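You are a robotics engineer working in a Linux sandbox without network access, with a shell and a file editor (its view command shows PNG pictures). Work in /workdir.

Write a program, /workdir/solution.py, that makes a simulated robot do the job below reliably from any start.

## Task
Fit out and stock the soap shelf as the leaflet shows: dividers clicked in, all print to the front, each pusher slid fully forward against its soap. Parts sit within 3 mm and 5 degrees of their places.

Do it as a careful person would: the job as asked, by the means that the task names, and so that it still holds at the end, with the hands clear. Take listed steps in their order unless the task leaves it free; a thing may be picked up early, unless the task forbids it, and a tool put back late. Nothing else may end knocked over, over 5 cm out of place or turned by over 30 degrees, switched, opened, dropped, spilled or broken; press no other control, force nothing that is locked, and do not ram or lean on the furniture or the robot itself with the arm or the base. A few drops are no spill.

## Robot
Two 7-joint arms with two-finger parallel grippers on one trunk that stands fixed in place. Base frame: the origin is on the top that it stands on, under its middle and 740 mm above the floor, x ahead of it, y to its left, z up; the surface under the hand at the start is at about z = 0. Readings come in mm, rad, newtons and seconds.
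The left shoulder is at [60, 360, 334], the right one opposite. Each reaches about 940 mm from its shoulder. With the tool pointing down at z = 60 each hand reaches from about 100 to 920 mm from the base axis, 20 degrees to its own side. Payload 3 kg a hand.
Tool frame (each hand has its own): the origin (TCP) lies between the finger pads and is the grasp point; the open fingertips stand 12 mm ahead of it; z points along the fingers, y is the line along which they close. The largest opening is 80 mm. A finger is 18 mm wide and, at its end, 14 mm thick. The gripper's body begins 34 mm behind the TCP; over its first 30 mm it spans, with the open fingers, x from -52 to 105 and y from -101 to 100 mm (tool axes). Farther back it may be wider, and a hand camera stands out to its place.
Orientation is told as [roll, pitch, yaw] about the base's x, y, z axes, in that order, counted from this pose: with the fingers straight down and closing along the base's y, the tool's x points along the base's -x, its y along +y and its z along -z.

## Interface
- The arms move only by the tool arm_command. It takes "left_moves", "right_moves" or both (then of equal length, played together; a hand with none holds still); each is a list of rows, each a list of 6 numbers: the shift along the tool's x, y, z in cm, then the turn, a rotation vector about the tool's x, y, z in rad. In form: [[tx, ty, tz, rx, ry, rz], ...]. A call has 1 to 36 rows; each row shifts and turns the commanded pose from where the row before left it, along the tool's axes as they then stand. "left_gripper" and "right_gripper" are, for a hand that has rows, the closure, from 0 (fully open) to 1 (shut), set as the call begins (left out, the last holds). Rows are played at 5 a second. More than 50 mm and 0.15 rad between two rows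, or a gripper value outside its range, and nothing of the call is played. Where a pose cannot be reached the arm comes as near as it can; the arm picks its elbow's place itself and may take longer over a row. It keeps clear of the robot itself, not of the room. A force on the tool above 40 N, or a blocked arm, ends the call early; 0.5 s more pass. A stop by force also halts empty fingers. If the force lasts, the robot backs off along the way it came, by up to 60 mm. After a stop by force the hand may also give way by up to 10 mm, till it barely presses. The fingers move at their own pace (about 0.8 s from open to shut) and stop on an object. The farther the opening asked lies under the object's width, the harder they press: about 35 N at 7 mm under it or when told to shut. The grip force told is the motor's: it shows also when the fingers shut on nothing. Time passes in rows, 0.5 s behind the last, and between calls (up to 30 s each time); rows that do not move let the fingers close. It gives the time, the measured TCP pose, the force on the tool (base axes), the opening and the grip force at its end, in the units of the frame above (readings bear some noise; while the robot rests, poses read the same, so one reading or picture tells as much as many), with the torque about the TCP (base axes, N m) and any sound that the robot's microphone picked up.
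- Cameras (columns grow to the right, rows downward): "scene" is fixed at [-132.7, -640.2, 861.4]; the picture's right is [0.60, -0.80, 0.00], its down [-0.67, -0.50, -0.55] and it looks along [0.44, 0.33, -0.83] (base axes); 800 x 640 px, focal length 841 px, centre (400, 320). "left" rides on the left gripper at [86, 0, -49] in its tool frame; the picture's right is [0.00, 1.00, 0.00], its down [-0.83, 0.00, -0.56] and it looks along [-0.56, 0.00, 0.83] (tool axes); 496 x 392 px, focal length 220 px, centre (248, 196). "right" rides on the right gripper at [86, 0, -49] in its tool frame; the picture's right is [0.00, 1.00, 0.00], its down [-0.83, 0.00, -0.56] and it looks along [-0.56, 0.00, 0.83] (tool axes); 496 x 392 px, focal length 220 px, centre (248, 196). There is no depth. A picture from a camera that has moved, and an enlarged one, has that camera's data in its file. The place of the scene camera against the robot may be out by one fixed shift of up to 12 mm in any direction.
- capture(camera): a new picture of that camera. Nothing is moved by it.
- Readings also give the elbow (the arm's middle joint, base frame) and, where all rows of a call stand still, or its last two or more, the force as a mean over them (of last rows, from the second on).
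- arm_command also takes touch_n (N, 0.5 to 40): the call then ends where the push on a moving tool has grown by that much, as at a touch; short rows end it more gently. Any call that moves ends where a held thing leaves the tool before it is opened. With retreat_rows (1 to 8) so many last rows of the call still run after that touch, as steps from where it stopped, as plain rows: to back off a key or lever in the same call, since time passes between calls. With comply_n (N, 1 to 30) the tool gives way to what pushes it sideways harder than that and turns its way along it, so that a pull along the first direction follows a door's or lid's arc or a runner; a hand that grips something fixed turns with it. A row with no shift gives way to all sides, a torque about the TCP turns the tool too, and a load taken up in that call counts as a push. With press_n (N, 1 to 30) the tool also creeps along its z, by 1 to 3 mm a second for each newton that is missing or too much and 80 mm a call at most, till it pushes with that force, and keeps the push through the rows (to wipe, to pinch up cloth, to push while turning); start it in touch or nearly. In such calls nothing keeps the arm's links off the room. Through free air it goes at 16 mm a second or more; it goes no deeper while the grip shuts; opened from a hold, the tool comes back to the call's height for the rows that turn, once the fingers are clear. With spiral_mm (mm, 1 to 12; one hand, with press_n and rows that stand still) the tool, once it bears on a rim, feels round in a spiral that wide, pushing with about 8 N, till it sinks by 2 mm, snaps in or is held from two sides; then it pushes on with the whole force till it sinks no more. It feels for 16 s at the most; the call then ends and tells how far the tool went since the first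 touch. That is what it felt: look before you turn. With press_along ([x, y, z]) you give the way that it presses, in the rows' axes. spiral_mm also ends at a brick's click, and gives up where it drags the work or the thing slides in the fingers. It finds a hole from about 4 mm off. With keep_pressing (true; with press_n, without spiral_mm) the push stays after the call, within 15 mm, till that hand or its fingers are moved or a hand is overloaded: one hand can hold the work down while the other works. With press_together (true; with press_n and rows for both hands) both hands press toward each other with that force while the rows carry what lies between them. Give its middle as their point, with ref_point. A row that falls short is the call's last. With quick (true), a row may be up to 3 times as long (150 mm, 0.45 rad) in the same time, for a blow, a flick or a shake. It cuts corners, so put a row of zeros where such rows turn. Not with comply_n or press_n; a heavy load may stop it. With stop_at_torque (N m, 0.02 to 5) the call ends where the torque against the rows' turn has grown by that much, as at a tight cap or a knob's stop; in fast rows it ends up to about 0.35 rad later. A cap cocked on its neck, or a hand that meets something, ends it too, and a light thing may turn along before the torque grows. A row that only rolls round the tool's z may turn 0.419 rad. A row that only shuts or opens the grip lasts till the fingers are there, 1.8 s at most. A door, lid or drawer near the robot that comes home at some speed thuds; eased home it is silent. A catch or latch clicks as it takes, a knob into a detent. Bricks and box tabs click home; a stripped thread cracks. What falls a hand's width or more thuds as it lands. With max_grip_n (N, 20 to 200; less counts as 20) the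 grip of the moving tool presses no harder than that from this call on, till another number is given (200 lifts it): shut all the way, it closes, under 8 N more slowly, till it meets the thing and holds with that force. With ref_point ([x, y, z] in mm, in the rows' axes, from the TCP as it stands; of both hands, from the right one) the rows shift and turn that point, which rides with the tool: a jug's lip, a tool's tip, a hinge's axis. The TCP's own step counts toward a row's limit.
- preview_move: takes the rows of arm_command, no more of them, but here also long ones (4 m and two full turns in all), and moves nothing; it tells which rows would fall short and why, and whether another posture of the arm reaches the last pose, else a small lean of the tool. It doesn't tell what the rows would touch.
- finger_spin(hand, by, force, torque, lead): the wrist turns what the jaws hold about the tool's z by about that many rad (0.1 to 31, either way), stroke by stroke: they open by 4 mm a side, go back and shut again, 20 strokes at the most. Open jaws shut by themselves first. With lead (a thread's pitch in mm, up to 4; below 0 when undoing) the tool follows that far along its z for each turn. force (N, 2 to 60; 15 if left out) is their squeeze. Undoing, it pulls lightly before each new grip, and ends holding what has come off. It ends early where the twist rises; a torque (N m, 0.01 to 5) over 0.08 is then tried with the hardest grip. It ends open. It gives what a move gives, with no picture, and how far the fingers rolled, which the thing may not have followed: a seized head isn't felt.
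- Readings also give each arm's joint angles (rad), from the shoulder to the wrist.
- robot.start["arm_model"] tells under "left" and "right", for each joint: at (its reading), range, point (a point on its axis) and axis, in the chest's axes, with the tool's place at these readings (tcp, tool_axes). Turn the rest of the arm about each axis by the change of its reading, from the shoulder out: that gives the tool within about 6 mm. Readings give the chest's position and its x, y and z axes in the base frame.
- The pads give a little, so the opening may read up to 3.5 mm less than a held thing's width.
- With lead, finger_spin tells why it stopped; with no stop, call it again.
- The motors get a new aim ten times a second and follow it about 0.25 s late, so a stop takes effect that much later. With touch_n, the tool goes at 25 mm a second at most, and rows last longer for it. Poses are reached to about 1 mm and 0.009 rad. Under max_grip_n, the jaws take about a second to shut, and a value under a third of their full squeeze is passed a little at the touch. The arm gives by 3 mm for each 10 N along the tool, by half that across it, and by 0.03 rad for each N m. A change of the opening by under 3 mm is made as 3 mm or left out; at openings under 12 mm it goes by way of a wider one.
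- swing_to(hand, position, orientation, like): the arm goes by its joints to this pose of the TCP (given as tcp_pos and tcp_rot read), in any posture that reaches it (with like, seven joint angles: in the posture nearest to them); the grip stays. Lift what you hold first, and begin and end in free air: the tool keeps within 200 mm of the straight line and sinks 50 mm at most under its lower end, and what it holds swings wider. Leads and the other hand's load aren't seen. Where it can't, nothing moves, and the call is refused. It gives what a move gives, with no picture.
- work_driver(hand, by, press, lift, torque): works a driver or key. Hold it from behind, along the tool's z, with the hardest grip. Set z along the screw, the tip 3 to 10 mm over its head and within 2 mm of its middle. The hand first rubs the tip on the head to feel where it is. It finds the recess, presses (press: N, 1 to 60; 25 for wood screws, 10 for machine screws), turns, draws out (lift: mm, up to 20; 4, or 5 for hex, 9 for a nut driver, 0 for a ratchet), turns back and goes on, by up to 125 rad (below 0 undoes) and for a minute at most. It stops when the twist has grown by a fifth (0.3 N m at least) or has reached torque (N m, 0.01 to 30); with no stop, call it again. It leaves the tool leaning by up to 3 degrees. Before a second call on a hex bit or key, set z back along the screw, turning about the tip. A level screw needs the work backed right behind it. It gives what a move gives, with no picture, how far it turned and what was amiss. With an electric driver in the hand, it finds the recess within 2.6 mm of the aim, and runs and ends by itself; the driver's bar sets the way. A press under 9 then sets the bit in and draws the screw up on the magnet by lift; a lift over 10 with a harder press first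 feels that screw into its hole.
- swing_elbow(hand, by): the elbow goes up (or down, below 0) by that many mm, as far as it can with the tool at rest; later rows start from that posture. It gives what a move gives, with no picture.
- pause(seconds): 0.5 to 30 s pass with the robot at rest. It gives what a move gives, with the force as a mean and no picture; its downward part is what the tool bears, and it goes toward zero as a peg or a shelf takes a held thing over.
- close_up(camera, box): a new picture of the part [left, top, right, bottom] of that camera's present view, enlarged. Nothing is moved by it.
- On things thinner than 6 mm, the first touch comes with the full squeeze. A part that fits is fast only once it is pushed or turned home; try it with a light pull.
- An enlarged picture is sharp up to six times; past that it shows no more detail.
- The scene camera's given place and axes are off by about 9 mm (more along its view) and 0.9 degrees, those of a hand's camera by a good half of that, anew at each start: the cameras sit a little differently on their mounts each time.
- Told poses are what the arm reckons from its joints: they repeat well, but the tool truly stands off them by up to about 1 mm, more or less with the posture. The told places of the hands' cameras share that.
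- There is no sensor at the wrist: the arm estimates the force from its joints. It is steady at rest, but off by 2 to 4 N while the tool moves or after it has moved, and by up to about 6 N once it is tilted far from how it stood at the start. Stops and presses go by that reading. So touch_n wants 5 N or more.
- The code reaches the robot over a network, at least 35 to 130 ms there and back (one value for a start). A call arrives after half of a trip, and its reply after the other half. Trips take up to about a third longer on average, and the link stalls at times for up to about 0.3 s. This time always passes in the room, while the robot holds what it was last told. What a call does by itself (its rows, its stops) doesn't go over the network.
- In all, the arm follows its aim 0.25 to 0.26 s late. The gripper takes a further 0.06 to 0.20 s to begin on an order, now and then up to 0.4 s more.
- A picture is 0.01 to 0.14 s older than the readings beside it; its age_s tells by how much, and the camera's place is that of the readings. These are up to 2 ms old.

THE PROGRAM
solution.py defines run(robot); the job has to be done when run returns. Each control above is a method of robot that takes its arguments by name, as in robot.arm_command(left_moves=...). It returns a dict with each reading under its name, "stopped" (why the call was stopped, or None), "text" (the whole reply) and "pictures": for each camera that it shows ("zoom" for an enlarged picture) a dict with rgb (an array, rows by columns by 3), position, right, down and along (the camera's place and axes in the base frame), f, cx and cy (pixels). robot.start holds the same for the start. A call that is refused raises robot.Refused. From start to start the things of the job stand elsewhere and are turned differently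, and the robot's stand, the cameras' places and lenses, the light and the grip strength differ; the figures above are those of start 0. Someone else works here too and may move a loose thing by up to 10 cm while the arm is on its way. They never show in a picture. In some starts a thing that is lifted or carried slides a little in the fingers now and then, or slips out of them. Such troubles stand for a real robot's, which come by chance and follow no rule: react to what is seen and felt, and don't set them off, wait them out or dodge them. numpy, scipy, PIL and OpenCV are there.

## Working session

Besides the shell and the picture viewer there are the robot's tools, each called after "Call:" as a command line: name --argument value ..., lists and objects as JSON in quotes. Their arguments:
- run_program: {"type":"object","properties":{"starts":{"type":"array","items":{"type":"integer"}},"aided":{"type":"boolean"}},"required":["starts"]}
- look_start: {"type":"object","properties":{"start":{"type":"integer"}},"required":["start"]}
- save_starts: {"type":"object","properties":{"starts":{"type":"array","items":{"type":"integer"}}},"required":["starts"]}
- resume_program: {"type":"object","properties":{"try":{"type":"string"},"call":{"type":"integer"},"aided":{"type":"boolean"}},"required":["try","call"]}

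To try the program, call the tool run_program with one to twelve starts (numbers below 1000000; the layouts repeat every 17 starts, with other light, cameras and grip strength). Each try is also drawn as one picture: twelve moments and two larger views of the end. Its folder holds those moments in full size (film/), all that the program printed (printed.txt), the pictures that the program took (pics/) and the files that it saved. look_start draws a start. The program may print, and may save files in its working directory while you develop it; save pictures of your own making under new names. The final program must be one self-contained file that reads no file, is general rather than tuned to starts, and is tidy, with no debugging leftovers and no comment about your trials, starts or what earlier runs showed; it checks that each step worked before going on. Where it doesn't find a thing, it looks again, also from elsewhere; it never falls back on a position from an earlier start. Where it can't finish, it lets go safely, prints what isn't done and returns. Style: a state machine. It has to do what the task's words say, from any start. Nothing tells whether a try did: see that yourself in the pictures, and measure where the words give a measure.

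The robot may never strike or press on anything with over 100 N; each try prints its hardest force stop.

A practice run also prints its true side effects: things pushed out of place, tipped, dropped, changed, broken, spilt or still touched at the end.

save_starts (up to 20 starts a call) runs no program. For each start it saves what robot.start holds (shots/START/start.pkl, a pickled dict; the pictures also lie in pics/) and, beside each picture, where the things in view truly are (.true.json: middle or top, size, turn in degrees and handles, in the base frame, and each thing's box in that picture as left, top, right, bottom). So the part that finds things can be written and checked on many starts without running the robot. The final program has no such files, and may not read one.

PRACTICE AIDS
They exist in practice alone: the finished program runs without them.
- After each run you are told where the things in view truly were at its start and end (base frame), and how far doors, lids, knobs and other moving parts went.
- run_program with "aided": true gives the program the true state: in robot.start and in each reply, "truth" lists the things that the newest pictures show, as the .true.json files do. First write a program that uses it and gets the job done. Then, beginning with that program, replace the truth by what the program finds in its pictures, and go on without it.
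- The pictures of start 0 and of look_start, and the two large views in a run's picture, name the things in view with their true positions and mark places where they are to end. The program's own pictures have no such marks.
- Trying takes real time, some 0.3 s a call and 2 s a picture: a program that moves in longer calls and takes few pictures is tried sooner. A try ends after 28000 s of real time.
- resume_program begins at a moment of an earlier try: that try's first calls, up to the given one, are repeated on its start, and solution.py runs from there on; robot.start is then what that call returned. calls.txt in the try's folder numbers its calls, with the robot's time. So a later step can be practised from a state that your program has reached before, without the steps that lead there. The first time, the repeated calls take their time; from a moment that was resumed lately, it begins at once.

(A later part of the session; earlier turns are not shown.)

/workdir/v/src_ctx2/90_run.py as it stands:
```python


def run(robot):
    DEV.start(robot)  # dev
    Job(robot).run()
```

```bash
cd /workdir && cat src/65_plans.py; cat dev/x6.py
```

```text
# ------------------------------------------------------------------- the leaflet and the grips

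class Place:
    """Where the leaflet wants a part: its seat in the shelf, and the height at which it enters."""

    def __init__(self, name, shape, x, y, z, rim, flavour=None):
        self.name, self.shape, self.flavour = name, shape, flavour
        self.seat, self.rim, self.part = frame(x, y, z), rim, None

    def takes(self, part):
        return (part.shape, part.flavour) == (self.shape, self.flavour)

    def fill(self, part, shelf):
        self.part, part.seat, part.host = part, self.seat, shelf

    def filled(self):
        return self.part is not None and self.part.seat is self.seat


def leaflet_steps():
    """The places in the leaflet's order. Within one list the order is free."""
    def boxes(x, which):
        return [Place(f'{which} {f} soap', BOX, x, y, RUNNER_Z, 64, f) for f, y in LANE_Y.items()]

    def tickets(*flavours):
        return [Place(f'{f} ticket', TICKET, TICKET_X, LANE_Y[f], SEAT_Z, STRIP_Z, f)
                for f in flavours]

    return [[Place('divider', DIVIDER, 0, y, SEAT_Z, RAIL_Z) for y in DIVIDER_Y],
            [Place('front stop', STOP, STOP_X, y, SEAT_Z, RAIL_Z) for y in LANE_Y.values()],
            boxes(LANE_FRONT + 20, 'first'), boxes(LANE_FRONT + 76, 'second'),
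            [Place(f'{f} pusher', PUSHER, LANE_FRONT + 64, y, RUNNER_Z, None, f)
             for f, y in LANE_Y.items()],
            tickets('rose', 'ocean'), tickets('lemon'),
            [Place('sign', SIGN, SIGN_X, 0, SEAT_Z, RAIL_Z)]]


class Grip:
    """One way of holding a part: the tool's pose in the part's frame, and the openings it needs.

    Grips of one kind differ only by a shift. A pinch takes a plate that lies flat by its edges.
    """

    def __init__(self, tool, width, overlap, kind, cost, pinch, gentle):
        self.tool, self.width, self.overlap = tool, width, overlap
        self.kind, self.cost, self.pinch, self.force = kind, cost, pinch, 20 if gentle else 200
        self.wide, self.loose = (width + 14, width + 9) if width < 10 else (width + 16, width + 7)

    def at(self, seat):
        """This grip as it has turned out, with the part at that seat in the hand."""
        grip = copy.copy(self)
        grip.tool, grip.kind = inverse(seat), ('as it is', *self.kind)
        return grip

    def squared(self, seat):
        """A part's seat in the hand after the fingers have squared it up between them."""
        return nudge(step_of(seat @ self.tool) * (1, 0, 1, 0, 1, 0)) @ inverse(self.tool)


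def block_grips(shape, block, up, across):
    """Grips that come onto one face of a block and close along one of its axes."""
    limits = np.reshape(block, (3, 2))
    face = np.eye(4)
    face[:3, :3] = np.column_stack([np.cross(up, across), across, -up])
    length, width, depth = np.diff(limits)[:, 0] @ abs(face[:3, :3])
    face[:3, 3] = limits.mean(1) + up * depth / 2
    pinch, edgewise = depth < 10, shape is not BOX and width > 10
    if pinch:
        overlaps = {13: 0.5, 8: 0.7, 5: 1, 2.6: 2}
    else:
        overlaps = {TICKET: {13: 0, 9: 1, 5: 2}, BOX: {24: 0, 17: 1}}.get(shape, {21: 0, 15: 0.8, 10: 1.8})
    leans = (5, 10, 17, 26) if shape is TICKET and not pinch else (12, 24, 36)
    asides = () if length < 10 else (25, 50) if length > 100 else (length / 2 - 7 if pinch else length / 4,)
    leans, asides = ((0, *values, *np.negative(values)) for values in (leans, asides))
    for overlap, lean, aside in itertools.product(overlaps, leans, asides):
        tip = overlap - pinch * 9 * abs(np.sin(np.radians(lean)))
        if tip > 0.5:
            tool = behind(face @ frame(aside, 0, tip, pitch=np.radians(lean)), 12)
            cost = (overlaps[overlap] + abs(lean) / (5 if overlap < 3 else 18) + abs(aside) / 15
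                    + 2 * (width > 55) + 1.5 * (edgewise != (shape is TICKET)))
            grip = Grip(tool, round(width), overlap, (*up, *across, lean), cost, pinch, edgewise)
            grip.label = '%s/%s o%g l%d a%d' % (*('zyx.XYZ'[int(v @ (1, 2, 3)) + 3] for v in (up, across)), overlap, lean, aside)  # dev
            yield grip


@functools.cache
def grips(shape):
    """All the ways in which a part may be held, the best liked first."""
    blocks = [(-72, 72, -1.5, 1.5, 2, 52)] if shape is DIVIDER else shape.blocks
    axes = [*np.eye(3), *-np.eye(3)]
    every = [grip for block, up, across in itertools.product(blocks, axes, axes)
             if up @ across == 0 and np.subtract(block[1::2], block[0::2]) @ abs(across) < 60
             for grip in block_grips(shape, block, up, across)]
    if len(shape.blocks) > 1 or shape is BOX:
        every = [g for g in every if gap(shape, [np.eye(4)], [(hand_shape(g.width + 5), g.tool)]) > 2]
    return sorted(every, key=lambda grip: grip.cost)


def hands_agree(giving, taking):
    """Whether one hand can take a part from the other, and that one then draw back."""
    if giving.tool[:3, 2] @ taking.tool[:3, 2] > 0.55:
        return False
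    giver, taker = hand_shape(giving.loose), hand_shape(taking.wide)
    return (gap(taker, [behind(taking.tool, back) for back in (0, 15, 35)], [(giver, giving.tool)]) > 4
            and gap(giver, [behind(giving.tool, back) for back in (15, 35)], [(taker, taking.tool)]) > 4)


Leg = collections.namedtuple('Leg', 'cost arm grip opening short lift')
HAND_OVER_COST = 6.0


class Planner:
    """The ways of bringing a part to its place: in one hand, or passed from hand to hand.

    A leg is one hand's work at one end, 'take' or 'give'. Where the fingers have no room beside a
    seated ticket, they give it so many mm short of its seat.
    """

    def __init__(self, arms, busy, things, part, goal, rim, barred):
        self.arms, self.busy, self.things, self.part, self.barred = arms, busy, things, part, barred
        self.poses = {'take': part.pose, 'give': goal}
        lies_on = part.host.shape.height if part.stands() and part.host else part.shape.foot(part.pose)
        self.rims = {'take': lies_on, 'give': rim}
        self.fits, self.efforts, self.best_legs = {}, {}, {}

    def room(self, tool, opening, heights):
        hand, poses = hand_shape(opening), [above(tool, height) for height in heights]
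        near = [(t.shape, t.pose) for t in self.things
                if Solids(t.shape.placed(t.pose)).distance(tool[:3, 3] + 50 * Z) < 170]
        return min(hand.foot(poses[0]), gap(hand, poses, near) if near else np.inf)

    def fit(self, end, grip):
        """Cost, opening and shortfall with which the hand has room at one end; None if it has none."""
        tool = self.poses[end] @ grip.tool
        if tool[2, 2] > -0.62:
            return None
        if end == 'take':
            for penalty, opening in ((0, grip.wide), (1.5, grip.loose)):
                room = self.room(tool, opening, (2.5 * grip.pinch, 12, 25, 50, 75))
                if room > 1.8:
                    return penalty + 3 * ramp(room, 8, 2), opening, 0
        elif self.room(tool, grip.loose, (7 if self.part.shape is TICKET else 0, 30, 60)) > 0.8:
            short = next(s for s in range(8) if self.room(tool, grip.loose, (s,)) > 0.8)
            return short / 3, grip.loose, short
        return None

    def leg(self, end, arm, grip):
        if (end, arm, grip.kind) in self.barred:
            return None
        if (end, grip) not in self.fits:
            self.fits[end, grip] = self.fit(end, grip)
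        if self.fits[end, grip] is None:
            return None
        cost, opening, short = self.fits[end, grip]
        key, pose, shape = (end, arm, grip.kind, grip.overlap), self.poses[end], self.part.shape
        if key not in self.efforts:
            space = Space(arm, self.things, arm.balls(grip.wide, shape, inverse(grip.tool)),
                          arm.other.rest_for(pose))
            self.efforts[key] = space.lift(pose @ grip.tool, shape.foot(pose), self.rims[end])
        effort, lift = self.efforts[key]
        return Leg(cost + effort, arm, grip, opening, short, lift) if lift else None

    def direct(self):
        """The cost and the legs of the best way in one hand."""
        best = np.inf, []
        for grip, arm in itertools.product(grips(self.part.shape), self.arms):
            cost, legs = grip.cost + 0.4 * (arm is not self.busy), []
            for end in ('take', 'give'):
                tilted = (self.poses['give'] @ grip.tool)[2, 2] > -0.62
                leg = None if tilted or cost + 1 > best[0] else self.leg(end, arm, grip)
                cost, legs = cost + (leg.cost if leg else np.inf), legs + [leg]
            if cost < best[0]:
                best = cost, legs
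        return best

    def legs(self, end, arm):
        """The best legs of an arm at one end."""
        if (end, arm) not in self.best_legs:
            found = self.best_legs[end, arm] = []
            for grip in grips(self.part.shape):
                if len(found) >= 30 and grip.cost > found[0][0] + 1:
                    break
                leg = self.leg(end, arm, grip)
                if leg:
                    bisect.insort(found, (grip.cost + leg.cost, leg), key=lambda entry: entry[0])
        return self.best_legs[end, arm][:40]

    def onward(self, arm, grip, twice):
        """The cost and the legs of the best hand-over that leads from a hold to the place."""
        if not twice:
            return next(((HAND_OVER_COST + cost, [leg]) for cost, leg in self.legs('give', arm.other)
                         if ('pass', grip.kind, leg.grip.kind) not in self.barred
                         and hands_agree(grip, leg.grip)), (np.inf, []))
        firm = [g for g in grips(self.part.shape) if g.kind[-1] == 0 and g.overlap > 7
                and ('pass', grip.kind, g.kind) not in self.barred]
        for middle in (g for g in firm if hands_agree(grip, g)):
            cost, legs = self.onward(arm.other, middle, False)
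            if legs:
                first = Leg(0, arm.other, middle, middle.wide, 0, 0)
                return HAND_OVER_COST + middle.cost + cost, [first] + legs
        return np.inf, []

    def relayed(self):
        """The cost and the legs of the best way with hand-overs."""
        takes = sorted((entry for arm in self.arms for entry in self.legs('take', arm)),
                       key=lambda entry: entry[0])
        best = np.inf, []
        for twice, (cost, leg) in itertools.product((False, True), takes):
            if cost + HAND_OVER_COST * (1 + twice) + 1 < best[0]:
                more, legs = self.onward(leg.arm, leg.grip, twice)
                if cost + more < best[0]:
                    best = cost + more, [leg] + legs
        return best


def viewpoint(target, distance, yaw, lean):
    """The tool pose from which the camera has a point in the clear part of its view."""
    pose = frame(yaw=yaw, pitch=np.radians(lean)) @ FINGERS_DOWN
    pose[:3, 3] = target - pose[:3, :3] @ ((86, 0, -49) + distance * np.array([-0.34, 0, 0.94]))
    return pose


def meetings(giver, tools, things):
    """Poses of a held part at which the other hand can come to one of these tool poses on it.

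    Each is given as the giver's posture and pose and that tool pose, the most comfortable first.
    """
    random, taker, own = np.random.default_rng(0), giver.other, inverse(giver.load.seat)
    solids, found = Solids(blocks_of(things)), []
    for _ in range(400):
        tool = tools[random.integers(len(tools))]
        half = np.arccos(np.clip(own[:3, 2] @ tool[:3, 2], -1, 1)) / 2
        facing = turn(X, np.array([-half, half]) * giver.outward) @ -Z
        rot = Rotation.align_vectors(facing, [own[:3, 2], tool[:3, 2]] + random.normal(0, 0.05, (2, 3)))[0]
        pose = frame(*random.uniform((280, -200, 200), (480, 200, 320)),
                     *random.uniform(-1, 1, 3) * (0.9, 0.6, 0.7))
        pose = pose @ nudge(np.r_[0, 0, 0, rot.as_rotvec()]) @ frame(*-giver.load.shape.middle)
        giver_space = Space(giver, things, giver.balls(), taker.rest_for(pose))
        postures, costs = giver_space.postures(path_from(pose @ own, 90, behind)[::-1])
        if len(costs):
            q = postures[costs.argmin()]
            taker_space = Space(taker, things, taker.balls(), q)
            more = taker_space.postures(path_from(pose @ tool, 110, behind))[1].min(initial=np.inf)
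            over_things = ramp(solids.distance(pose[:3, 3] * (1, 1, 0)), 120, 0)
            if np.isfinite(more):
                found.append((costs.min() + more + 2 * over_things + pose[2, 3] / 150, q, pose @ own, tool))
        if len(found) == 12:
            break
    DEV.log('   meetings', _, [round(float(f[0]), 1) for f in found])  # dev
    return [entry[1:] for entry in sorted(found, key=lambda entry: entry[0])]
def probe(job):
    rng = np.random.default_rng(DEV.opts['seed'] + int(abs(job.arms[0].q[0] + job.scene.rack.pose[0, 3]) * 100)); data = []; t0 = _time.time()
    post = [t for t in job.scene.fixtures if t.name in ('post', 'boom', 'arm base')]
    things = [t for t in job.scene.things() if t not in post]
    def rooms(arm, q):
        sp = Space(arm, post, hand_balls(80)); a = sp.room(q, -999)
        c, r = arm.chain.balls(q, hand_balls(80)); return a, np.minimum((Solids(blocks_of(things)).distance(c[:, 4:]) - r[4:]).min(1), (c[:, 4:, 2] - r[4:]).min(1) - 60)
    for n in range(DEV.opts['count']):
        if _time.time() - t0 > DEV.opts['secs']: break
        if n % 12 == 0:
            arm = job.arms[rng.integers(2)]
            try: job.park(arm)
            except Trouble: pass
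            rest = RESTS[rng.integers(1, 6)]
            try: arm.other.travel(job.obstacles(), rest, arm.other.chain.tool_pose(rest))
            except Trouble: pass
        for _ in range(300):
            T = frame(rng.uniform(30, 340), rng.uniform(-600, 600), rng.uniform(100, 260), rng.uniform(0, 7)) @ frame(pitch=rng.normal(0, .25)) @ FINGERS_DOWN
            q = arm.chain.solve(T, 30); q = q[arm.chain.slack(q).min(1) > 0.1]
            if not len(q): continue
            q = q[[rng.integers(len(q))]]; a, b = rooms(arm, q)
            if not (-35 < a[0] < 0 and b[0] > 20): continue
            line = [q[0]]
            for k in range(25):
                d = np.eye(7) * 0.02; g = (rooms(arm, line[-1] + d)[0] - rooms(arm, line[-1] - d)[0]) / 0.04
                if np.linalg.norm(g) < 20: break
                line.append(line[-1] + g / (g @ g) * 6)
                if rooms(arm, line[-1][None])[0][0] > 60: break
            line = np.array(line[::-1]); a, b = rooms(arm, line)
            if a[0] > 45 and b.min() > 15 and arm.chain.slack(line).min() > 0.06: break
        else: continue
        try:
            if not arm.travel(job.obstacles(), line[0], arm.chain.tool_pose(line[0])): data.append(dict(side=arm.side, other=arm.other.q, ok=[], bad=line[0], why='travel')); continue
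            rec = dict(side=arm.side, other=arm.other.q, ok=[], bad=None, why=None); data.append(rec); start = arm.q.copy(); rec['start'] = start
            poses = [arm.pose @ inverse(arm.chain.tool_pose(arm.q)) @ arm.chain.tool_pose(x) for x in line]
            rec['preview'] = arm.robot.preview_move(**{arm.side + '_moves': rows_through([arm.pose] + poses[1:])})['text'][:260]; rec['poses'] = [arm.chain.tool_pose(x) for x in line]
            for x in line[1:]:
                try: arm.swing(x, arm.chain.tool_pose(x))
                except arm.robot.Refused as why: rec['bad'], rec['why'] = x, str(why); break
                if abs(arm.q - x).max() > 0.06: rec['bad'], rec['why'], rec['got'] = x, 'other posture', arm.q.copy(); break
                rec['ok'].append(arm.q.copy())
            try: arm.swing(start, arm.chain.tool_pose(start))
            except arm.robot.Refused as why: rec['back'] = str(why)
        except Trouble as why: DEV.log('TROUBLE', why); job.back_off()
        _pk.dump(data, open('probe.pkl', 'wb'))
```

```bash
cd /workdir && cat src/70_job.py src/90_run.py
```

```text
# ----------------------------------------------------------------------------------- the job

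WHOLE_TABLE = (0, 720, -720, 720, 3.0)
SEARCH = ((0, 0), (0, 1.6), (0, -1.6), (1.6, 0), (-1.6, 0), (0, 3.4), (0, -3.4), (3.4, 0), (-3.4, 0))
MOST_TROUBLES = 30


class Stuck(Exception):
    """The job cannot be finished."""


class Job(Crew):
    """The state machine. Each state is a method that returns the next state."""

    def __init__(self, robot):
        super().__init__(robot)
        self.refused, self.steps = robot.Refused, leaflet_steps()
        self.outlooks, self.views, self.calibrated = list(OUTLOOKS), [], []
        self.wanted, self.barred = [], collections.defaultdict(set)
        self.part = self.place = self.leg = self.busy = None
        self.troubles, self.inspections = 0, 0

    def run(self, state):
        while state:
            DEV.state(self, state)  # dev
            try:
                state = state()
            except (Trouble, self.refused) as why:
                DEV.log('TROUBLE', why)  # dev
                self.troubles += 1
                print(f'{why}; trying again')
                state = self.recover if self.troubles < MOST_TROUBLES else self.give_up
            except Stuck as why:
                DEV.log('STUCK', why)  # dev
                print(why)
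                state = self.give_up

    # ---- finding the things

    def survey(self):
        """Look over the table, each time from new points."""
        if not self.outlooks:
            raise Stuck('not all the things of the job are to be seen')
        if not self.views:
            for arm in self.arms:
                arm.glide(raised(arm.pose, 400 - arm.pose[2, 3]))
        self.views += self.look_over(self.outlooks.pop(0))
        if not all(thing.stands() or self.scene.find(thing, self.views, Ground(*WHOLE_TABLE))
                   for thing in (self.scene.shelf, self.scene.leaflet)):
            return self.survey
        self.unseen = [unseen(0, 740, -700, 700, 165)]
        return self.calibrate

    def calibrate(self):
        """Learn how each camera sits on its hand, from views of the shelf all round."""
        shelf = self.scene.shelf
        middle = apply(shelf.pose, (-15, 0, RAIL_Z))
        for arm in (arm for arm in self.arms if arm not in self.calibrated):
            views = []
            for yaw, lean, distance in ((0, 0, 250), (1.5, 0, 250), (2.8, 0, 250), (0, 25, 380),
                                        (-1.5, 0, 250), (-2.8, 0, 250)):
                if self.visit(arm, [viewpoint(middle, distance + more, yaw * less, lean)
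                                    for less in (1, 0.85) for more in (0, 50)]):
                    views.append(arm.look(shelf.corners(18)))
            self.park(arm)
            if not self.scene.calibrate(arm.camera, views):
                shelf.seat, self.views = None, []
                return self.survey
            self.calibrated.append(arm)
        return self.take_stock

    def take_stock(self):
        scene, ground = self.scene, Ground(*WHOLE_TABLE)
        scene.find(scene.leaflet, self.views, ground)
        if not all([thing.stands() or scene.find(thing, self.views, ground)
                    for thing in (scene.stand, scene.rack, scene.holder, *scene.boxes)]):
            return self.survey
        scene.name_tickets(self.views)
        DEV.scene(self)  # dev
        self.unseen, self.outlooks, self.views = [], None, []
        return self.next_step

    def search(self):
        """Find a part that has fallen or been moved, and see what else has changed there."""
        scene, part = self.scene, self.scene.lost()[0]
        for point, reach in self.likely_spots(part):
            x, y = point[:2]
            self.unseen = [unseen(x - 150, x + 150, y - 150, y + 150, 150)]
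            views = self.look_round(point * (1, 1, 0), 330)
            if scene.hunt(part, views, point, reach):
                scene.review(views, point, reach)
                scene.lose(part)
                pose = part.last_seen[0]
                corners = apply(pose, part.shape.middle) + 25 * np.sign(part.shape.corners - part.shape.middle)
                corners = np.r_[apply(pose, part.shape.corners * 1.3), corners]
                middle = apply(pose, part.shape.middle)
                if scene.hunt(part, self.look_round(middle, 270, corners), middle, 40):
                    self.unseen, self.barred[part] = [], set()
                    self.note_if_placed(part)
                    return self.next_step
        raise Stuck(f'the {part.name} is not to be found')

    def likely_spots(self, part):
        yield apply(part.last_seen[0], part.shape.middle), 230
        for outlooks in OUTLOOKS[:2]:
            hunt = Hunt(self.look_over(outlooks), part, self.scene.things())
            for seed in hunt.seeds(np.array([200.0, 0, 0]), 700, 3):
                yield seed, 120

    def note_if_placed(self, part):
        """A part that has come to stand in an empty place of its own may stay there."""
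        for place in itertools.chain(*self.steps):
            distance, angle = apart(self.scene.shelf.pose @ place.seat, part.pose)
            if (place.takes(part) and not place.filled() and part.shape is not DIVIDER
                    and len(part.flips) == 1 and distance < 2.5 and angle < 0.07):
                place.fill(part, self.scene.shelf)

    # ---- choosing what to do

    def next_step(self):
        if self.scene.lost():
            return self.search
        for step in self.steps:
            self.wanted = [place for place in step if not place.filled()]
            if self.wanted:
                return self.push if self.wanted[0].shape is PUSHER else self.choose
        return self.inspect

    def planner(self, part, place):
        return Planner(self.arms, self.busy, self.obstacles(part), part,
                       self.scene.shelf.pose @ place.seat, place.rim, self.barred[part])

    def choose(self):
        """Settle on a part, its place, the arm and the grip. What has fallen comes first."""
        free = [part for part in self.scene.parts if part.host is not self.scene.shelf]
        firsts = {place.flavour: place for place in reversed(self.wanted)}.values()
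        fallen = [part for part in free if part.last_seen]
        for parts, places in ((fallen, self.wanted), (free, firsts), (free, self.wanted)):
            planners = [(self.planner(part, place), place)
                        for place, part in itertools.product(places, parts) if place.takes(part)]
            best = np.inf, None, None, None
            for way, good_enough in ((Planner.direct, 0), (Planner.relayed, HAND_OVER_COST + 5)):
                for planner, place in planners:
                    if best[0] > good_enough + 3.5:
                        best = min(best, (*way(planner), planner.part, place), key=lambda plan: plan[0])
            if best[1]:
                _, (self.leg, *_), self.part, self.place = best
                DEV.log('  plan', self.part.name, self.part.pose[:2, 3].round(), self.place.name, 'cost %.1f' % best[0], [(l.arm.side, l.grip.label, l.short, round(l.lift)) for l in best[1]])  # dev
                return self.approach
        if any(self.barred.values()):
            self.barred.clear()
            raise Trouble(f'no grip has served for the {self.wanted[0].name}')
        raise Stuck(f'no grip serves for the {self.wanted[0].name}')

    # ---- taking a part

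    def approach(self):
        """Go above the part and see whether it is still where it was."""
        scene, part, (_, arm, grip, opening, _, lift) = self.scene, self.part, self.leg
        self.busy, planned = arm, part.pose
        self.park(arm.other, planned)
        arm.jaws(opening)
        if not self.go(arm, path_from(planned @ grip.tool, lift)):
            self.barred[part].add(('take', arm, grip.kind))
            return self.choose
        if part.host:
            seen = scene.sight(part.host, [arm.look(part.host.corners(10))], (10, 10, 1, 0, 0, 0.06))
        else:
            seen = scene.sight_part(part, [arm.look(part.corners(16))], 10, 0.2)
        if not seen:
            raise Trouble(f'the {part.name} is not where it was')
        distance, angle = apart(planned, part.pose)
        return self.choose if distance > 12 or angle > 0.2 else self.grasp

    def grasp(self):
        scene, part, (_, arm, grip, opening, _, lift) = self.scene, self.part, self.leg
        self.barred[part].add(('take', arm, grip.kind))
        arm.move(above(part.pose @ grip.tool, grip.overlap + 14))
        pose = scene.pose_of(part, [arm.look(part.corners(1))], 3, 0.04)
        if pose is None:
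            raise Trouble(f'the {part.name} is not where it was')
        take = pose @ grip.tool
        arm.move(above(take, grip.overlap + 5))
        if grip.pinch:
            arm.glide(above(take, -3), 2, touch_n=7)
        elif arm.glide(take, 5, touch_n=7):
            raise Trouble(f'the fingers met something beside the {part.name}')
        if not self.close_on(arm, grip, pose):
            arm.jaws(opening)
            scene.lose(part)
            raise Trouble(f'the fingers did not close on the {part.name}')
        self.barred[part].clear()
        part.last_seen, start = [pose], arm.pose
        arm.move(above(start, 30), 8)
        arm.move(above(start, lift), 20)
        return self.hold

    def close_on(self, arm, grip, pose):
        """Shut the fingers on the part, and tell whether they have it."""
        arm.jaws(0, grip.force)
        DEV.log('   closed', arm.width, arm.force, step_of(inverse(grip.tool) @ inverse(pose) @ arm.pose))  # dev
        if abs(arm.width - grip.width) > 2.5:
            return False
        self.part.seat, self.part.host = grip.squared(inverse(arm.pose) @ pose), arm
        arm.load, arm.grip, self.busy = self.part, grip, arm
        return True

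    # ---- with the part in a hand

    def hold(self):
        """See how the part sits in the hand, and find the way on from there."""
        arm, part = self.busy, self.part
        self.scene.sight_load(part, [arm.look(part.corners(8))], first=True)
        if len(part.flips) > 1:
            return self.show
        distance, angle = apart(arm.grip.tool, inverse(part.seat))
        grip = arm.grip if distance < 3 and angle < 0.06 else arm.grip.at(part.seat)
        planner = self.planner(part, self.place)
        self.leg = planner.leg('give', arm, grip)
        if self.leg:
            return self.carry
        for twice in (False, True):
            legs = planner.onward(arm, grip, twice)[1]
            if legs:
                self.leg = legs[0]
                self.barred[part].add(('pass', grip.kind, self.leg.grip.kind))
                DEV.log('  onward', [(l.arm.side, l.grip.label, l.short, round(l.lift)) for l in legs])  # dev
                return self.hand_over
        self.set_down(arm)
        raise Trouble(f'the {part.name} cannot be put in as it is held')

    def show(self):
        """Let the other camera see on which side the print is."""
        arm, part = self.busy, self.part
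        doubts = len(part.flips)
        face = PRINTS[part.shape][0]
        if self.meet(arm, [face @ viewpoint(np.zeros(3), 170, yaw, 0) for yaw in np.arange(8) * np.pi / 4]):
            views = [arm.other.look(part.corners(10))]
            self.scene.sight_load(part, views, first=True)
            self.park(arm.other, arm.pose)
        if len(part.flips) == doubts:
            part.flips = part.flips[:1]
        return self.hold

    def hand_over(self):
        """Pass the part to the other hand, which takes it as it has to be put in."""
        giver, part, (_, taker, grip, *_) = self.busy, self.part, self.leg
        taker.jaws(grip.wide)
        if not self.meet(giver, [grip.tool]):
            return self.hold
        pose = part.pose
        for back, shift in ((60, 8), (grip.overlap + 8, 3)):
            pose = self.scene.pose_in_air(part, pose, [taker.look(part.corners(8))], shift)
            taker.move(behind(pose @ grip.tool, back), 15)
        if taker.glide(pose @ grip.tool, 5, touch_n=7):
            raise Trouble(f'the {taker.side} hand met something beside the {part.name}')
        if not self.close_on(taker, grip, pose):
            taker.jaws(grip.wide)
            raise Trouble(f'the {taker.side} hand did not close on the {part.name}')
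        giver.load = None
        giver.jaws(giver.grip.loose)
        giver.glide(behind(giver.pose, 90), 15)
        self.park(giver, taker.pose)
        return self.hold

    def set_down(self, arm):
        """Lower the load onto a free spot of the table, and let go of it."""
        part, ground = arm.load, Ground(180, 560, -560, 560, 40.0)
        spots = ground.xy[ground.clear_of(blocks_of(self.obstacles()), part.shape.high.max() / 2 + 70, 5)]
        for x, y in sorted(spots, key=lambda spot: np.linalg.norm(spot - arm.pose[:2, 3]))[:12]:
            tool = frame(x, y, 0, yaw_of(arm.pose @ FINGERS_DOWN)) @ FINGERS_DOWN
            tool = raised(tool, -min(part.shape.foot(tool @ part.seat), -12))
            self.park(arm.other, tool)
            if self.go(arm, path_from(tool, SAFE_Z)):
                arm.move(raised(tool, 15))
                break
        arm.glide(raised(arm.pose, -5 - part.shape.foot(part.pose)), 5, touch_n=7)
        self.scene.lose(part)
        arm.load = None
        arm.jaws(arm.grip.wide)

    # ---- putting it into the shelf

    def carry(self):
        arm, part = self.busy, self.part
        goal = self.scene.shelf.pose @ self.place.seat
        self.park(arm.other, goal)
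        if self.go(arm, path_from(goal @ inverse(part.seat), self.leg.lift)):
            return self.insert
        self.barred[part].add(('give', arm, self.leg.grip.kind))
        return self.hold

    def shelf_seen(self, views, spread):
        """The shelf's pose as these pictures have it."""
        fit = self.scene.sight(self.scene.shelf, views, spread)
        if not fit:
            raise Trouble('the shelf is not where it was')
        return fit.pose

    def insert(self):
        """Line the part up over its place and feel it in, trying a little to each side if need be."""
        arm, part, place, short = self.busy, self.part, self.place, self.leg.short
        depth = place.rim - place.seat[2, 3]
        goal = self.shelf_seen([arm.look(self.scene.shelf.corners(0))],
                               (8, 8, 2, 0.005, 0.005, 0.03)) @ place.seat
        self.scene.sight_load(part, [arm.look(part.corners(8))])
        arm.move(goal @ frame(z=depth + 10) @ inverse(part.seat), 15)
        views = [arm.look(), arm.look(part.corners(8))]
        goal = self.shelf_seen(views, (2, 2, 2, 0.005, 0.005, 0.01)) @ place.seat
        self.scene.sight_load(part, views[1:])

        def height():
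            return (inverse(goal) @ part.pose)[2, 3]

        def sink(by, pace, **options):
            return arm.glide(raised(arm.pose, -by), pace, **options)

        enough = max(short + 1, depth - 5)
        for dx, dy in SEARCH:
            for over in (5, 3, 1.5):
                arm.glide(goal @ frame(dx, dy, depth + over) @ inverse(part.seat), 3)
            sink(height() - (short or -3), 4 if part.shape is BOX else 2, touch_n=7)
            DEV.log('   touched', part.name, (dx, dy), (inverse(goal) @ part.pose)[:3, 3], depth)  # dev
            if height() > enough and part.shape is not BOX:
                sink(7, 1, touch_n=20 if part.shape is DIVIDER else 13, comply_n=1)
                DEV.log('   complied', (inverse(goal) @ part.pose)[:3, 3])  # dev
            if height() < enough:
                break
            arm.glide(raised(arm.pose, 8), 4)
        else:
            raise Trouble(f'the {part.name} did not go in')
        if part.shape is DIVIDER:
            sink(height() + 14, 1.5, touch_n=27)
        elif height() > short + 1:
            sink(height() - (short or -3), 2, touch_n=10)
        DEV.log('   seated', (inverse(goal) @ part.pose)[:3, 3], DEV.text[:40])  # dev
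        return self.release

    def release(self):
        arm, part, scene = self.busy, self.part, self.scene
        arm.load, part.last_seen = None, []
        self.place.fill(part, scene.shelf)
        arm.jaws(self.leg.opening)
        start = arm.pose
        arm.move(above(start, 30), 10)
        arm.glide(above(start, self.leg.lift - 10))
        views = [arm.look(part.corners(3))]
        fit = Fit(views, part.shape, part.pose, (3, 3, 6, 0.04, 0.04, 0.04), scene.near(part.pose, part))
        DEV.fit('placed ' + part.name, fit)  # dev
        return self.next_step

    # ---- the pushers

    def push(self):
        """Slide a pusher forward with the shut fingers until its soap stands at the front."""
        scene, place = self.scene, self.wanted[0]
        pusher = next(pusher for pusher in scene.pushers if place.takes(pusher))
        ways = []
        for arm, yaw in itertools.product(self.arms, (0, np.pi)):
            behind_it = frame(PUSHER.high[0] + 9, 0, 77 - RUNNER_Z, yaw) @ FINGERS_DOWN
            start, end = pusher.pose @ frame(5) @ behind_it, scene.shelf.pose @ place.seat @ behind_it
            path = [between(end, start, share) for share in (0, 0.33, 0.66)] + path_from(start, 65)
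            space = Space(arm, self.obstacles(), arm.balls(0), arm.other.rest_for(end))
            cost = space.postures(path)[1].min(initial=np.inf) + 0.4 * (arm is not self.busy)
            ways.append((cost, arm, behind_it, path))
        for _, arm, behind_it, path in sorted(ways, key=lambda way: way[0]):
            self.busy = arm
            self.park(arm.other, path[0])
            arm.jaws(0)
            if self.go(arm, path):
                break
        else:
            raise Trouble(f'there is no way to the {pusher.name}')
        shelf = self.shelf_seen([arm.look()], (8, 8, 2, 0.005, 0.005, 0.03))
        start = shelf @ pusher.seat @ frame(5) @ behind_it
        arm.move(raised(start, 20))
        if arm.glide(start, 5, touch_n=7):
            raise Trouble(f'the fingers met something behind the {pusher.name}')
        end = shelf @ place.seat @ frame(-3) @ behind_it
        for _ in range(6):
            stopped = arm.glide(end, 4, touch_n=6)
            DEV.log('   pushed', (inverse(shelf @ place.seat @ behind_it) @ arm.pose)[:3, 3], arm.force)  # dev
            if not stopped or apart(arm.pose, end)[0] < 6:
                break
        reached = arm.pose
        arm.glide(shelf @ frame(4) @ inverse(shelf) @ arm.pose)
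        arm.glide(raised(arm.pose, 70))
        for box in scene.contents(scene.shelf):
            if box.shape is BOX and box.flavour == place.flavour:
                box.seat[0, 3] = LANE_FRONT + (16 if box.seat[0, 3] < -30 else 48)
        place.fill(pusher, scene.shelf)
        shelf = self.shelf_seen([arm.look()], (8, 8, 2, 0.005, 0.005, 0.03))
        left = (inverse(shelf @ place.seat) @ reached @ inverse(behind_it))[0, 3]
        DEV.log('   pusher left', left)  # dev
        if left > 2:
            pusher.seat = frame(left) @ place.seat
            raise Trouble(f'the {pusher.name} is not fully forward')
        return self.next_step

    # ---- the end, and troubles

    def inspect(self):
        """Look at the finished shelf from all sides."""
        self.inspections += 1
        middle = self.scene.shelf.middle()
        self.scene.review(self.look_round(middle, 380, self.scene.shelf.corners(50)), middle, 150)
        if self.scene.lost() and self.inspections < 3:
            return self.next_step
        return self.finish

    def recover(self):
        """Get clear, see how things stand where the trouble was, and go on from there."""
        for arm in self.arms:
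            if arm.load and arm.width < 0.4 * arm.grip.width:
                self.scene.lose(arm.load, *arm.load.last_seen)
                arm.load = None
        self.back_off()
        if self.outlooks is not None:
            return self.survey
        if not self.scene.lost():
            point = self.busy.pose[:3, 3] * (1, 1, 0)
            self.scene.review(self.look_round(point, 330), point, 230)
        return self.hold if self.busy.load else self.next_step

    def give_up(self):
        """Let go safely of what is held."""
        try:
            for arm in self.arms:
                if arm.load:
                    self.set_down(arm)
            self.back_off()
        except (Trouble, self.refused) as why:
            print(why)
        return self.finish

    def finish(self):
        try:
            for arm in self.arms:
                self.park(arm)
        except (Trouble, self.refused) as why:
            print(why)
        missing = [place.name for place in itertools.chain(*self.steps) if not place.filled()]
        print('Not done: ' + ', '.join(missing) if missing else 'The shelf is fitted out and stocked.')


def run(robot):
    job = Job(robot)
    job.run(job.survey)
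```

```bash
cd /workdir && cat src/40_vision.py
```

```text
# ------------------------------------------------------------------------------------ vision

BEARINGS = np.arange(8) * np.pi / 8
TABLE_TINT = np.array([0.08, -0.2, 0.0], np.float32)
PAINTS = {   # from log(red / green), log(blue / green) and log brightness against the table
    'green': lambda u, v, l: ramp(u, -0.08, -0.16) * ramp(u, -0.5, -0.4) * ramp(v, -0.3, -0.45),
    'lemon': lambda u, v, l: (ramp(v, -0.5, -0.8) * ramp(u, -0.03, 0.04)
                              * ramp(u + 0.085 * v, 0.15, 0.09)),
    'rose': lambda u, v, l: ramp(u, 0.15, 0.3) * ramp(v, -0.15, -0.05),
    'ocean': lambda u, v, l: ramp(v - u, 0.42, 0.58),
    'orange': lambda u, v, l: ramp(u, 0.42, 0.55) * ramp(v, -0.42, -0.52),
    'red': lambda u, v, l: ramp(u, 0.4, 0.6) * ramp(v, -0.55, -0.45) * ramp(v, -0.08, -0.17),
    'white': lambda u, v, l: ramp(np.hypot(u + 0.02, v - 0.03), 0.2, 0.13) * ramp(l, -0.6, -0.4),
    'pale': lambda u, v, l: ramp(np.hypot(u, v + 0.03), 0.3, 0.2) * ramp(l, -1.0, -0.8),
    'slate': lambda u, v, l: (ramp(l, -0.15, -0.35) * ramp(v - u - 0.2 * l, -0.1, 0.0)
                              * ramp(v - u, 0.6, 0.45)),
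    'dark': lambda u, v, l: ramp(l, -0.4, -0.7) * ramp(v - u, -0.3, -0.15) * ramp(v - u, 0.6, 0.45),
}


def log_colours(rgb):
    a = np.log(cv2.GaussianBlur(rgb.astype(np.float32), (0, 0), 0.9) + 6)
    return np.dstack([a[..., 0] - a[..., 1], a[..., 2] - a[..., 1], a.mean(2)])


def sample(image, pixels):
    """Values of an image at an array of pixel positions."""
    flat = pixels.reshape(-1, 2).astype(np.float32)
    padded = np.resize(flat, (len(flat) // 4096 + 1, 4096, 2))
    values = cv2.remap(image, padded, None, cv2.INTER_LINEAR, borderMode=cv2.BORDER_REPLICATE)
    return values.reshape(-1, *image.shape[2:])[:len(flat)].reshape(
        pixels.shape[:-1] + image.shape[2:])


class Camera:
    """What is learnt about one hand camera: its seat on the hand and how it renders the table."""

    def __init__(self, picture):
        self.f, self.size = picture['f'], np.array(picture['rgb'].shape[1::-1])
        self.drawn = frame(86.0, 0.0, -49.0, pitch=-0.5975) @ frame(yaw=np.pi / 2)
        self.mount = self.drawn.copy()
        self.table = None

    def window(self, tool, points):
        """The smallest part of the present view, in its own proportions, that holds the points."""
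        local = apply(inverse(tool @ self.mount), points)
        pixels = local[:, :2] / np.maximum(local[:, 2:], 1) * self.f + self.size / 2
        low, high = (np.clip(p, 0, self.size) for p in (pixels.min(0) - 8, pixels.max(0) + 8))
        half = self.size / 2 * np.clip(((high - low) / self.size).max(), 1 / 6, 1)
        middle = np.clip((low + high) / 2, half, self.size - half)
        return [int(round(p)) for p in (*(middle - half), *(middle + half))]


class View:
    """One picture of a hand camera, with the pose of the hand and what stood in its way."""

    def __init__(self, picture, camera, tool_position, hands):
        self.camera, self.rgb, self.hands = camera, picture['rgb'], hands
        axes = orthonormal(np.column_stack([picture['right'], picture['down'], picture['along']]))
        self.tool = np.eye(4)
        self.tool[:3, :3], self.tool[:3, 3] = axes @ camera.drawn[:3, :3].T, tool_position
        self.f = picture['f']
        self.centre = np.array([picture['cx'], picture['cy']]) - 0.5
        self.size = np.array(self.rgb.shape[1::-1])
        self.cache = {}

    @property
    def pose(self):
        return self.tool @ self.camera.mount

    def project(self, points):
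        """Pixels of points, and whether they lie within the picture."""
        local = apply(inverse(self.pose), points)
        depth = np.maximum(local[..., 2:], 1e-3)
        pixels = local[..., :2] / depth * self.f + self.centre
        return pixels, ((pixels > 3) & (pixels < self.size - 4) & (depth > 15)).all(-1)

    def sees(self, points, blocks=()):
        pixels, inside = self.project(points)
        inside[inside] = ~Solids(self.hands + list(blocks)).hide(points[inside], self.pose[:3, 3])
        return pixels, inside

    def cue(self, name):
        """A picture of how much each pixel looks like a paint, or one derived from the colours."""
        if name not in self.cache:
            self.cache[name] = self.make_cue(name)
        return self.cache[name]

    def make_cue(self, name):
        if name == 'soft':
            return np.sqrt(cv2.GaussianBlur(self.rgb.astype(np.float32), (0, 0), 0.7) + 4)
        if name == 'edges':
            gx, gy = (cv2.Sobel(self.cue('soft'), -1, *d) / 8 for d in ((1, 0), (0, 1)))
            slopes = [gx * np.float32(np.cos(a)) + gy * np.float32(np.sin(a)) for a in BEARINGS]
            strength = np.sqrt([cv2.transform(s * s, np.ones((1, 3))) for s in slopes])
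            return np.tanh(np.maximum(strength - 0.5 * np.roll(strength, 4, 0), 0) / 0.4)
        if name == 'tint':
            return log_colours(self.rgb) - self.camera.table + TABLE_TINT
        if name == 'open':
            v, u = np.mgrid[:self.size[1]:8, :self.size[0]:8]
            rays = np.dstack([(np.dstack([u, v]) - self.centre) / self.f, np.ones(u.shape)])
            hidden = Solids(self.hands).hide(apply(self.pose, rays * 300), self.pose[:3, 3])
            hidden = cv2.resize(np.float32(hidden), tuple(map(int, self.size)))
            return np.float32(cv2.dilate(hidden, np.ones((9, 9))) == 0)
        if name == 'ridge':
            light = np.ascontiguousarray(self.cue('tint')[..., 2])
            peak = cv2.morphologyEx(light, cv2.MORPH_TOPHAT, np.ones((7, 7)))
            return ramp(peak, 0.05, 0.2) * self.cue('white') * ramp(light, -0.1, 0.1)
        if name == 'patches':
            slope = sum(cv2.Sobel(self.cue('soft'), -1, *d) ** 2 for d in ((1, 0), (0, 1))).sum(2)
            return ndimage.label(slope < max(2.5, 7 * np.median(slope)))[0]
        if name.startswith('whole '):
            paint = self.cue(name[6:])
            closed = cv2.morphologyEx(paint, cv2.MORPH_CLOSE, np.ones((5, 5)))
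            return np.maximum(closed, np.float32(ndimage.binary_fill_holes(closed > 0.4)))
        if name == 'flavour':
            return np.maximum.reduce([self.cue(paint) for paint in FLAVOURS])
        return np.float32(PAINTS[name](*np.moveaxis(self.cue('tint'), -1, 0)))

    def render(self, blocks):
        """For each pixel the depth of the nearest of the blocks, and its number (-1 for none)."""
        depth, number = np.full(self.size[::-1], 1e4, np.float32), np.full(self.size[::-1], -1)
        for k, (pose, block) in enumerate(blocks):
            seat = inverse(self.pose) @ pose
            corners = apply(seat, list(itertools.product(*np.reshape(block, (3, 2)))))
            pixels = corners[:, :2] / np.maximum(corners[:, 2:], 1) * self.f + self.centre
            (u0, v0), (u1, v1) = np.clip([pixels.min(0), pixels.max(0) + 2], 0, self.size).astype(int)
            if corners[:, 2].max() > 1 and u0 < u1 and v0 < v1:
                u, v = ((np.arange(a, b, dtype=np.float32) - np.float32(c)) / np.float32(self.f)
                        for a, b, c in zip((u0, v0), (u1, v1), self.centre))
                enter, leave = 0, depth[v0:v1, u0:u1]
                for axis, eye, limits in zip(np.float32(seat[:3, :3].T), inverse(seat)[:3, 3],
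                                             np.reshape(block, (3, 2))):
                    ray = axis[0] * u + axis[1] * v[:, None] + (axis[2] + np.float32(1e-6))
                    a, b = (np.float32(limit - eye) / ray for limit in limits)
                    enter, leave = np.maximum(enter, np.minimum(a, b)), np.minimum(leave, np.maximum(a, b))
                hit = enter < leave
                depth[v0:v1, u0:u1][hit], number[v0:v1, u0:u1][hit] = enter[hit], k
        return depth, number

    def edges_near(self, tolerance):
        """For each bearing, a picture of the edges across it, widened by so many pixels."""
        size = 2 * int(tolerance) + 1
        return np.array([cv2.blur(cv2.dilate(layer, np.ones((size, size), np.uint8)), (size, size))
                         for layer in self.cue('edges')])

    def learn_table(self):
        """Take the table's colour from a wide view of it."""
        points = np.mgrid[100:500:10, -600:600:10, 0:1].reshape(3, -1).T.astype(float)
        pixels, seen = self.sees(points)
        self.camera.table = np.median(sample(log_colours(self.rgb), pixels[seen]), 0)


class Ground:
    """A grid over a part of the table, in which upright things are looked for."""

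    def __init__(self, x0, x1, y0, y1, cell):
        self.cell = cell
        self.xy = np.moveaxis(np.mgrid[x0:x1:cell, y0:y1:cell], 0, -1).astype(float)

    def column(self, views, cue, heights):
        """How well each cell could carry a column of that look, judged by all the views."""
        layers = []
        for z in heights:
            points = np.dstack([self.xy, np.full(self.xy.shape[:2], z)])
            total, count = np.zeros((2, *self.xy.shape[:2]), np.float32)
            for view in views:
                pixels, inside = view.project(points)
                clear = sample(view.cue('open'), pixels[inside])
                total[inside] += clear * sample(view.cue(cue), pixels[inside])
                count[inside] += clear
            layers.append(total / np.maximum(count, 1))
        return (np.min(layers, 0) + np.mean(layers, 0)) / 2

    def stencil(self, rectangles, yaw, rim):
        """Weights that reward a footprint and punish the rim around it."""
        reach = int((np.hypot(*abs(np.array(rectangles)).reshape(-1, 2, 2).max((0, 2))) + rim)
                    / self.cell) + 2
        xy = np.moveaxis(np.mgrid[-reach:reach + 1, -reach:reach + 1], 0, -1) * self.cell
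        x, y = np.moveaxis(xy @ turn(Z, yaw)[:2, :2], -1, 0)
        out = np.min([np.maximum(np.maximum(x0 - x, x - x1), np.maximum(y0 - y, y - y1))
                      for x0, x1, y0, y1 in rectangles], 0)
        inner = ramp(out, self.cell / 2, -self.cell / 2)
        outer = ramp(out, rim / 3, rim / 2) * ramp(out, rim + self.cell, rim)
        return np.float32(inner / inner.sum() - outer / outer.sum())

    def spots(self, footprints, rim, yaws, count, spacing, allowed=None):
        """The places, as (score, pose), where footprints (column, rectangles) fit best."""
        best, best_yaw = np.full(self.xy.shape[:2], -1.0), np.zeros(self.xy.shape[:2])
        for yaw in yaws:
            score = np.mean([cv2.filter2D(column, -1, self.stencil(rectangles, yaw, rim),
                                          borderType=cv2.BORDER_CONSTANT)
                             for column, rectangles in footprints], 0)
            best_yaw[score > best] = yaw
            best = np.maximum(best, score)
        if allowed is not None:
            best[~allowed] = -1
        found = []
        for _ in range(count):
            cell = np.unravel_index(best.argmax(), best.shape)
            found.append((best[cell], frame(*self.xy[cell], 0, best_yaw[cell])))
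            best[np.linalg.norm(self.xy - self.xy[cell], axis=-1) < spacing] = -1
        return found

    def clear_of(self, blocks, margin, z=20):
        points = np.dstack([self.xy, np.full(self.xy.shape[:2], z)])
        return Solids(blocks).distance(points) > margin


class Trace:
    """The edge points of a shape that one view can see, and the picture's edges across them."""

    def __init__(self, view, shape, pose, blocks, pivot):
        self.view, self.seat = view, inverse(view.pose) @ pose
        pixels, seen = view.sees(apply(pose, shape.points), shape.placed(pose) + blocks)
        self.points, self.pixels = shape.points[seen], pixels[seen]
        self.kind = abs(shape.ways[seen]).argmax(1)
        local = apply(self.seat, self.points)
        slope = local[:, :2] / local[:, 2:]
        way = shape.ways[seen] @ self.seat[:3, :3].T
        self.along = unit(way[:, :2] - slope * way[:, 2:] + 1e-9)
        self.across = self.along[:, ::-1] * (-1, 1)
        pull = np.c_[self.across, -(self.across * slope).sum(1)] @ self.seat[:3, :3]
        pull *= view.f / local[:, 2:]
        self.levers = self.points - pivot
        self.jacobian = np.c_[pull, np.cross(self.levers, pull)]

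    def worth(self, chosen, changes, edges):
        """How much edge the chosen points meet after each of many changes of the pose."""
        levers = self.levers[chosen]
        motion = np.concatenate([np.tile(np.eye(3)[:, None], (1, len(levers), 1)),
                                 np.cross(np.eye(3)[:, None], levers)]) @ self.seat[:3, :3].T
        local = np.float32(apply(self.seat, self.points[chosen])) + (
            np.float32(changes) @ np.float32(motion).reshape(6, -1)).reshape(len(changes), -1, 3)
        scale = np.float32(self.view.f) / np.maximum(local[..., 2], 1)
        u, v = (np.clip(local[..., k] * scale + (self.view.centre[k] + 0.5), 0,
                        self.view.size[k] - 1).astype(int) for k in (0, 1))
        bearing = np.arctan2(self.across[chosen, 1], self.across[chosen, 0])
        return edges[np.rint(bearing / BEARINGS[1]).astype(int) % 8, v, u]

    def nearest(self, reach):
        """Offset in pixels of the likeliest edge from each point, and whether there is one."""
        offsets = np.arange(-reach - 2, reach + 2.25, 0.5)
        line = self.pixels[:, None] + offsets[:, None] * self.across[:, None]
        values = sum(sample(self.view.cue('soft'), line + k * self.along[:, None])
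                     for k in (-1.5, 0, 1.5)) / 3
        strength = np.linalg.norm(values[:, 4:] - values[:, :-4], axis=2) / 2
        offsets, middle = offsets[3:-3], strength[:, 1:-1]
        peaks = middle * ((middle >= strength[:, 2:]) & (middle >= strength[:, :-2]))
        best = (np.sqrt(peaks) * np.exp(-(offsets / reach) ** 2)).argmax(1)
        a, b, c = (strength[np.arange(len(best)), best + k] for k in range(3))
        fine = np.clip((a - c) / np.minimum(2 * (a - 2 * b + c), -1e-6), -1, 1)
        return offsets[best] + fine / 2, peaks[np.arange(len(best)), best] > 0.12


def fair_weights(traces):
    """Weights of the edge points by which the short edges count about as much as the long ones."""
    kind = np.concatenate([t.kind for t in traces])
    weights = 1 / (np.bincount(kind)[kind] + 0.1 * len(kind))
    return weights / weights.sum()


def robust_step(jacobian, error, spread, drift, floor=0.3):
    """The change that explains the errors best while the whole change stays within the spread."""
    step = np.zeros(len(spread))
    for _ in range(5):
        rest = error - jacobian @ step
        noise = max(floor, 1.5 * np.median(abs(rest)))
        weight = 1 / (1 + (rest / noise / 2) ** 2) ** 2 / (3 * noise) ** 2
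        normal = jacobian.T @ (jacobian * weight[:, None]) + np.diag(1 / spread ** 2)
        step = np.linalg.solve(normal, jacobian.T @ (weight * error) - drift / spread ** 2)
    return step


class Fit:
    """The pose near a guess at which a shape's edges lie on those of the pictures.

    The spread tells how far off the guess may be: three shifts and three turns in the shape's
    axes, about the pivot. Support is the share of visible edge points that found their edge.
    """

    def __init__(self, views, shape, guess, spread, blocks=(), pivot=(0, 0, 0)):
        self.views, self.shape, self.guess = views, shape, guess
        self.blocks, self.pivot = list(blocks), np.array(pivot, float)
        self.spread = np.maximum(np.array(spread, float), 1e-5)
        self.change, self.support, self.marks = np.zeros(6), 0.0, []
        self.visible = sum(len(trace.points) for trace in self.traces())
        if self.visible:
            self.search()
            for reach in (3, 2, 2):
                self.refine(reach)

    @property
    def pose(self):
        return self.guess @ frame(*self.pivot) @ nudge(self.change) @ frame(*-self.pivot)

    def traces(self):
        traces = [Trace(v, self.shape, self.pose, self.blocks, self.pivot) for v in self.views]
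        traces = [t for t in traces if len(t.points)]
        return traces if sum(len(t.points) for t in traces) > 12 else []

    def search(self):
        """Try many poses within the spread, keeping the best while the tolerance narrows."""
        random, traces = np.random.default_rng(0), self.traces()
        swings = [np.percentile(np.linalg.norm(t.jacobian * self.spread, axis=1), 80) for t in traces]
        weights = fair_weights(traces)
        drawn = np.bincount(random.choice(len(weights), 400, p=weights), minlength=len(weights))
        drawn = np.split(drawn, np.cumsum([len(t.points) for t in traces]))
        tries = random.uniform(-1, 1, (1500, 6)) * self.spread
        tries[0] = 0
        scan = np.linspace(-1, 1, 81)[:, None] * self.spread
        for share in (1 / 8, 1 / 16, 1 / 32, 1 / 64, 1 / 128):
            score = -0.5 * ((tries / self.spread) ** 2).sum(1)
            for trace, swing, count in zip(traces, swings, drawn):
                if count.any():
                    edges = trace.view.edges_near(min(swing * share + 0.5, 20))
                    score += trace.worth(count > 0, tries, edges) @ count[count > 0]
            best = tries[np.argsort(-score)[:20]]
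            if max(swings) * share < 0.5:
                break
            near = best.repeat(40, 0) + random.normal(0, share, (800, 6)) * self.spread
            lines = [np.where(np.arange(6) == axis, scan, best[0]) for axis in range(6)]
            tries = np.clip(np.concatenate([best, near, *lines]), -self.spread, self.spread)
        self.change = best[0]

    def refine(self, reach):
        traces = self.traces()
        found = [t.nearest(reach) for t in traces]
        if sum(good.sum() for _, good in found) < 8:
            self.support = 0.0
            return
        self.marks = [(t.view, t.points[good], t.across[good],
                       t.pixels[good] + offset[good, None] * t.across[good])
                      for t, (offset, good) in zip(traces, found)]
        jacobian = np.concatenate([t.jacobian for t in traces])
        offset, good = (np.concatenate(part) for part in zip(*found))
        step = robust_step(jacobian[good], offset[good], self.spread / 2, self.change)
        self.change += step
        self.support = fair_weights(traces) @ (good & (abs(offset - jacobian @ step) < 1.3))


def calibrate(camera, shelf, marks):
    """Settle the camera's seat and the shelf's pose on edge marks from several hand poses."""
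    spread = np.array([5, 5, 12, 0.01, 0.01, 0.01, 30, 30, 0.3, 0.2])

    def errors(x):
        camera.mount = camera.drawn @ nudge(x[:6])
        pose = shelf @ frame(*x[6:])
        return np.concatenate([((pixels - view.project(apply(pose, points))[0]) * across).sum(1)
                               for view, points, across, pixels in marks])

    x = np.r_[step_of(inverse(camera.drawn) @ camera.mount), 0, 0, -shelf[2, 3], 0]
    shelf, x[8] = raised(shelf, -shelf[2, 3]), 0
    for _ in range(3):
        error = errors(x)
        jacobian = np.column_stack([(error - errors(x + d)) / 1e-4 for d in np.eye(10) * 1e-4])
        x += robust_step(jacobian / 3, error / 3, spread, x, floor=0.6)
    camera.mount = camera.drawn @ nudge(x[:6])
    return shelf @ frame(*x[6:])


FRONT = frame(pitch=-np.pi / 2)
PRINTS = {   # the middle of the telling part of the print, facing along z, and its half sizes
    BOX: (frame(z=BOX.height), 9, 23),
    TICKET: (frame(-1.5, -13, 22) @ FRONT, 8, 10.5),
    SIGN: (frame(-1.5, 0, 129) @ FRONT, 11, 80),
}


def word_picture(flavour):
    ink = np.zeros((80, 400), np.uint8)
    cv2.putText(ink, flavour.upper(), (10, 60), cv2.FONT_HERSHEY_DUPLEX, 2, 255, 7)
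    left, top, width, height = cv2.boundingRect(ink)
    word = np.float32(ink[top:top + height, left:left + width]) * (-1 if flavour == 'lemon' else 1)
    return cv2.GaussianBlur(cv2.resize(word, (68, 15), interpolation=cv2.INTER_AREA), (0, 0), 0.9)


def read_print(views, part, pose, blocks):
    """How well the pictures show a part's print as it would be at this pose; NaN if out of sight.

    A box is known by the name on its top, a ticket by its white label, the sign by its letters.
    """
    middle, height, width = PRINTS[part.shape]
    face, scores = pose @ middle, []
    x, y = np.mgrid[height:-height:-0.5, width:-width:-0.5]
    points = apply(face, np.dstack([x, y, 0 * x]))
    for view in views:
        slant = unit(view.pose[:3, 3] - face[:3, 3]) @ face[:3, 2]
        if slant > 0.3 and view.sees(points[::5, ::5].reshape(-1, 3), blocks)[1].mean() > 0.8:
            pixels = view.project(points)[0]
            if part.shape is BOX:
                lid = sample(view.cue('soft').sum(2), pixels)
                scores.append(cv2.matchTemplate(lid, word_picture(part.flavour),
                                                cv2.TM_CCOEFF_NORMED).max())
            else:
                pale = sample(view.cue('pale'), pixels).mean()
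                scores.append(min(1.0, pale * (3 if part.shape is SIGN else 1.3)))
    return max(scores, default=np.nan)
```

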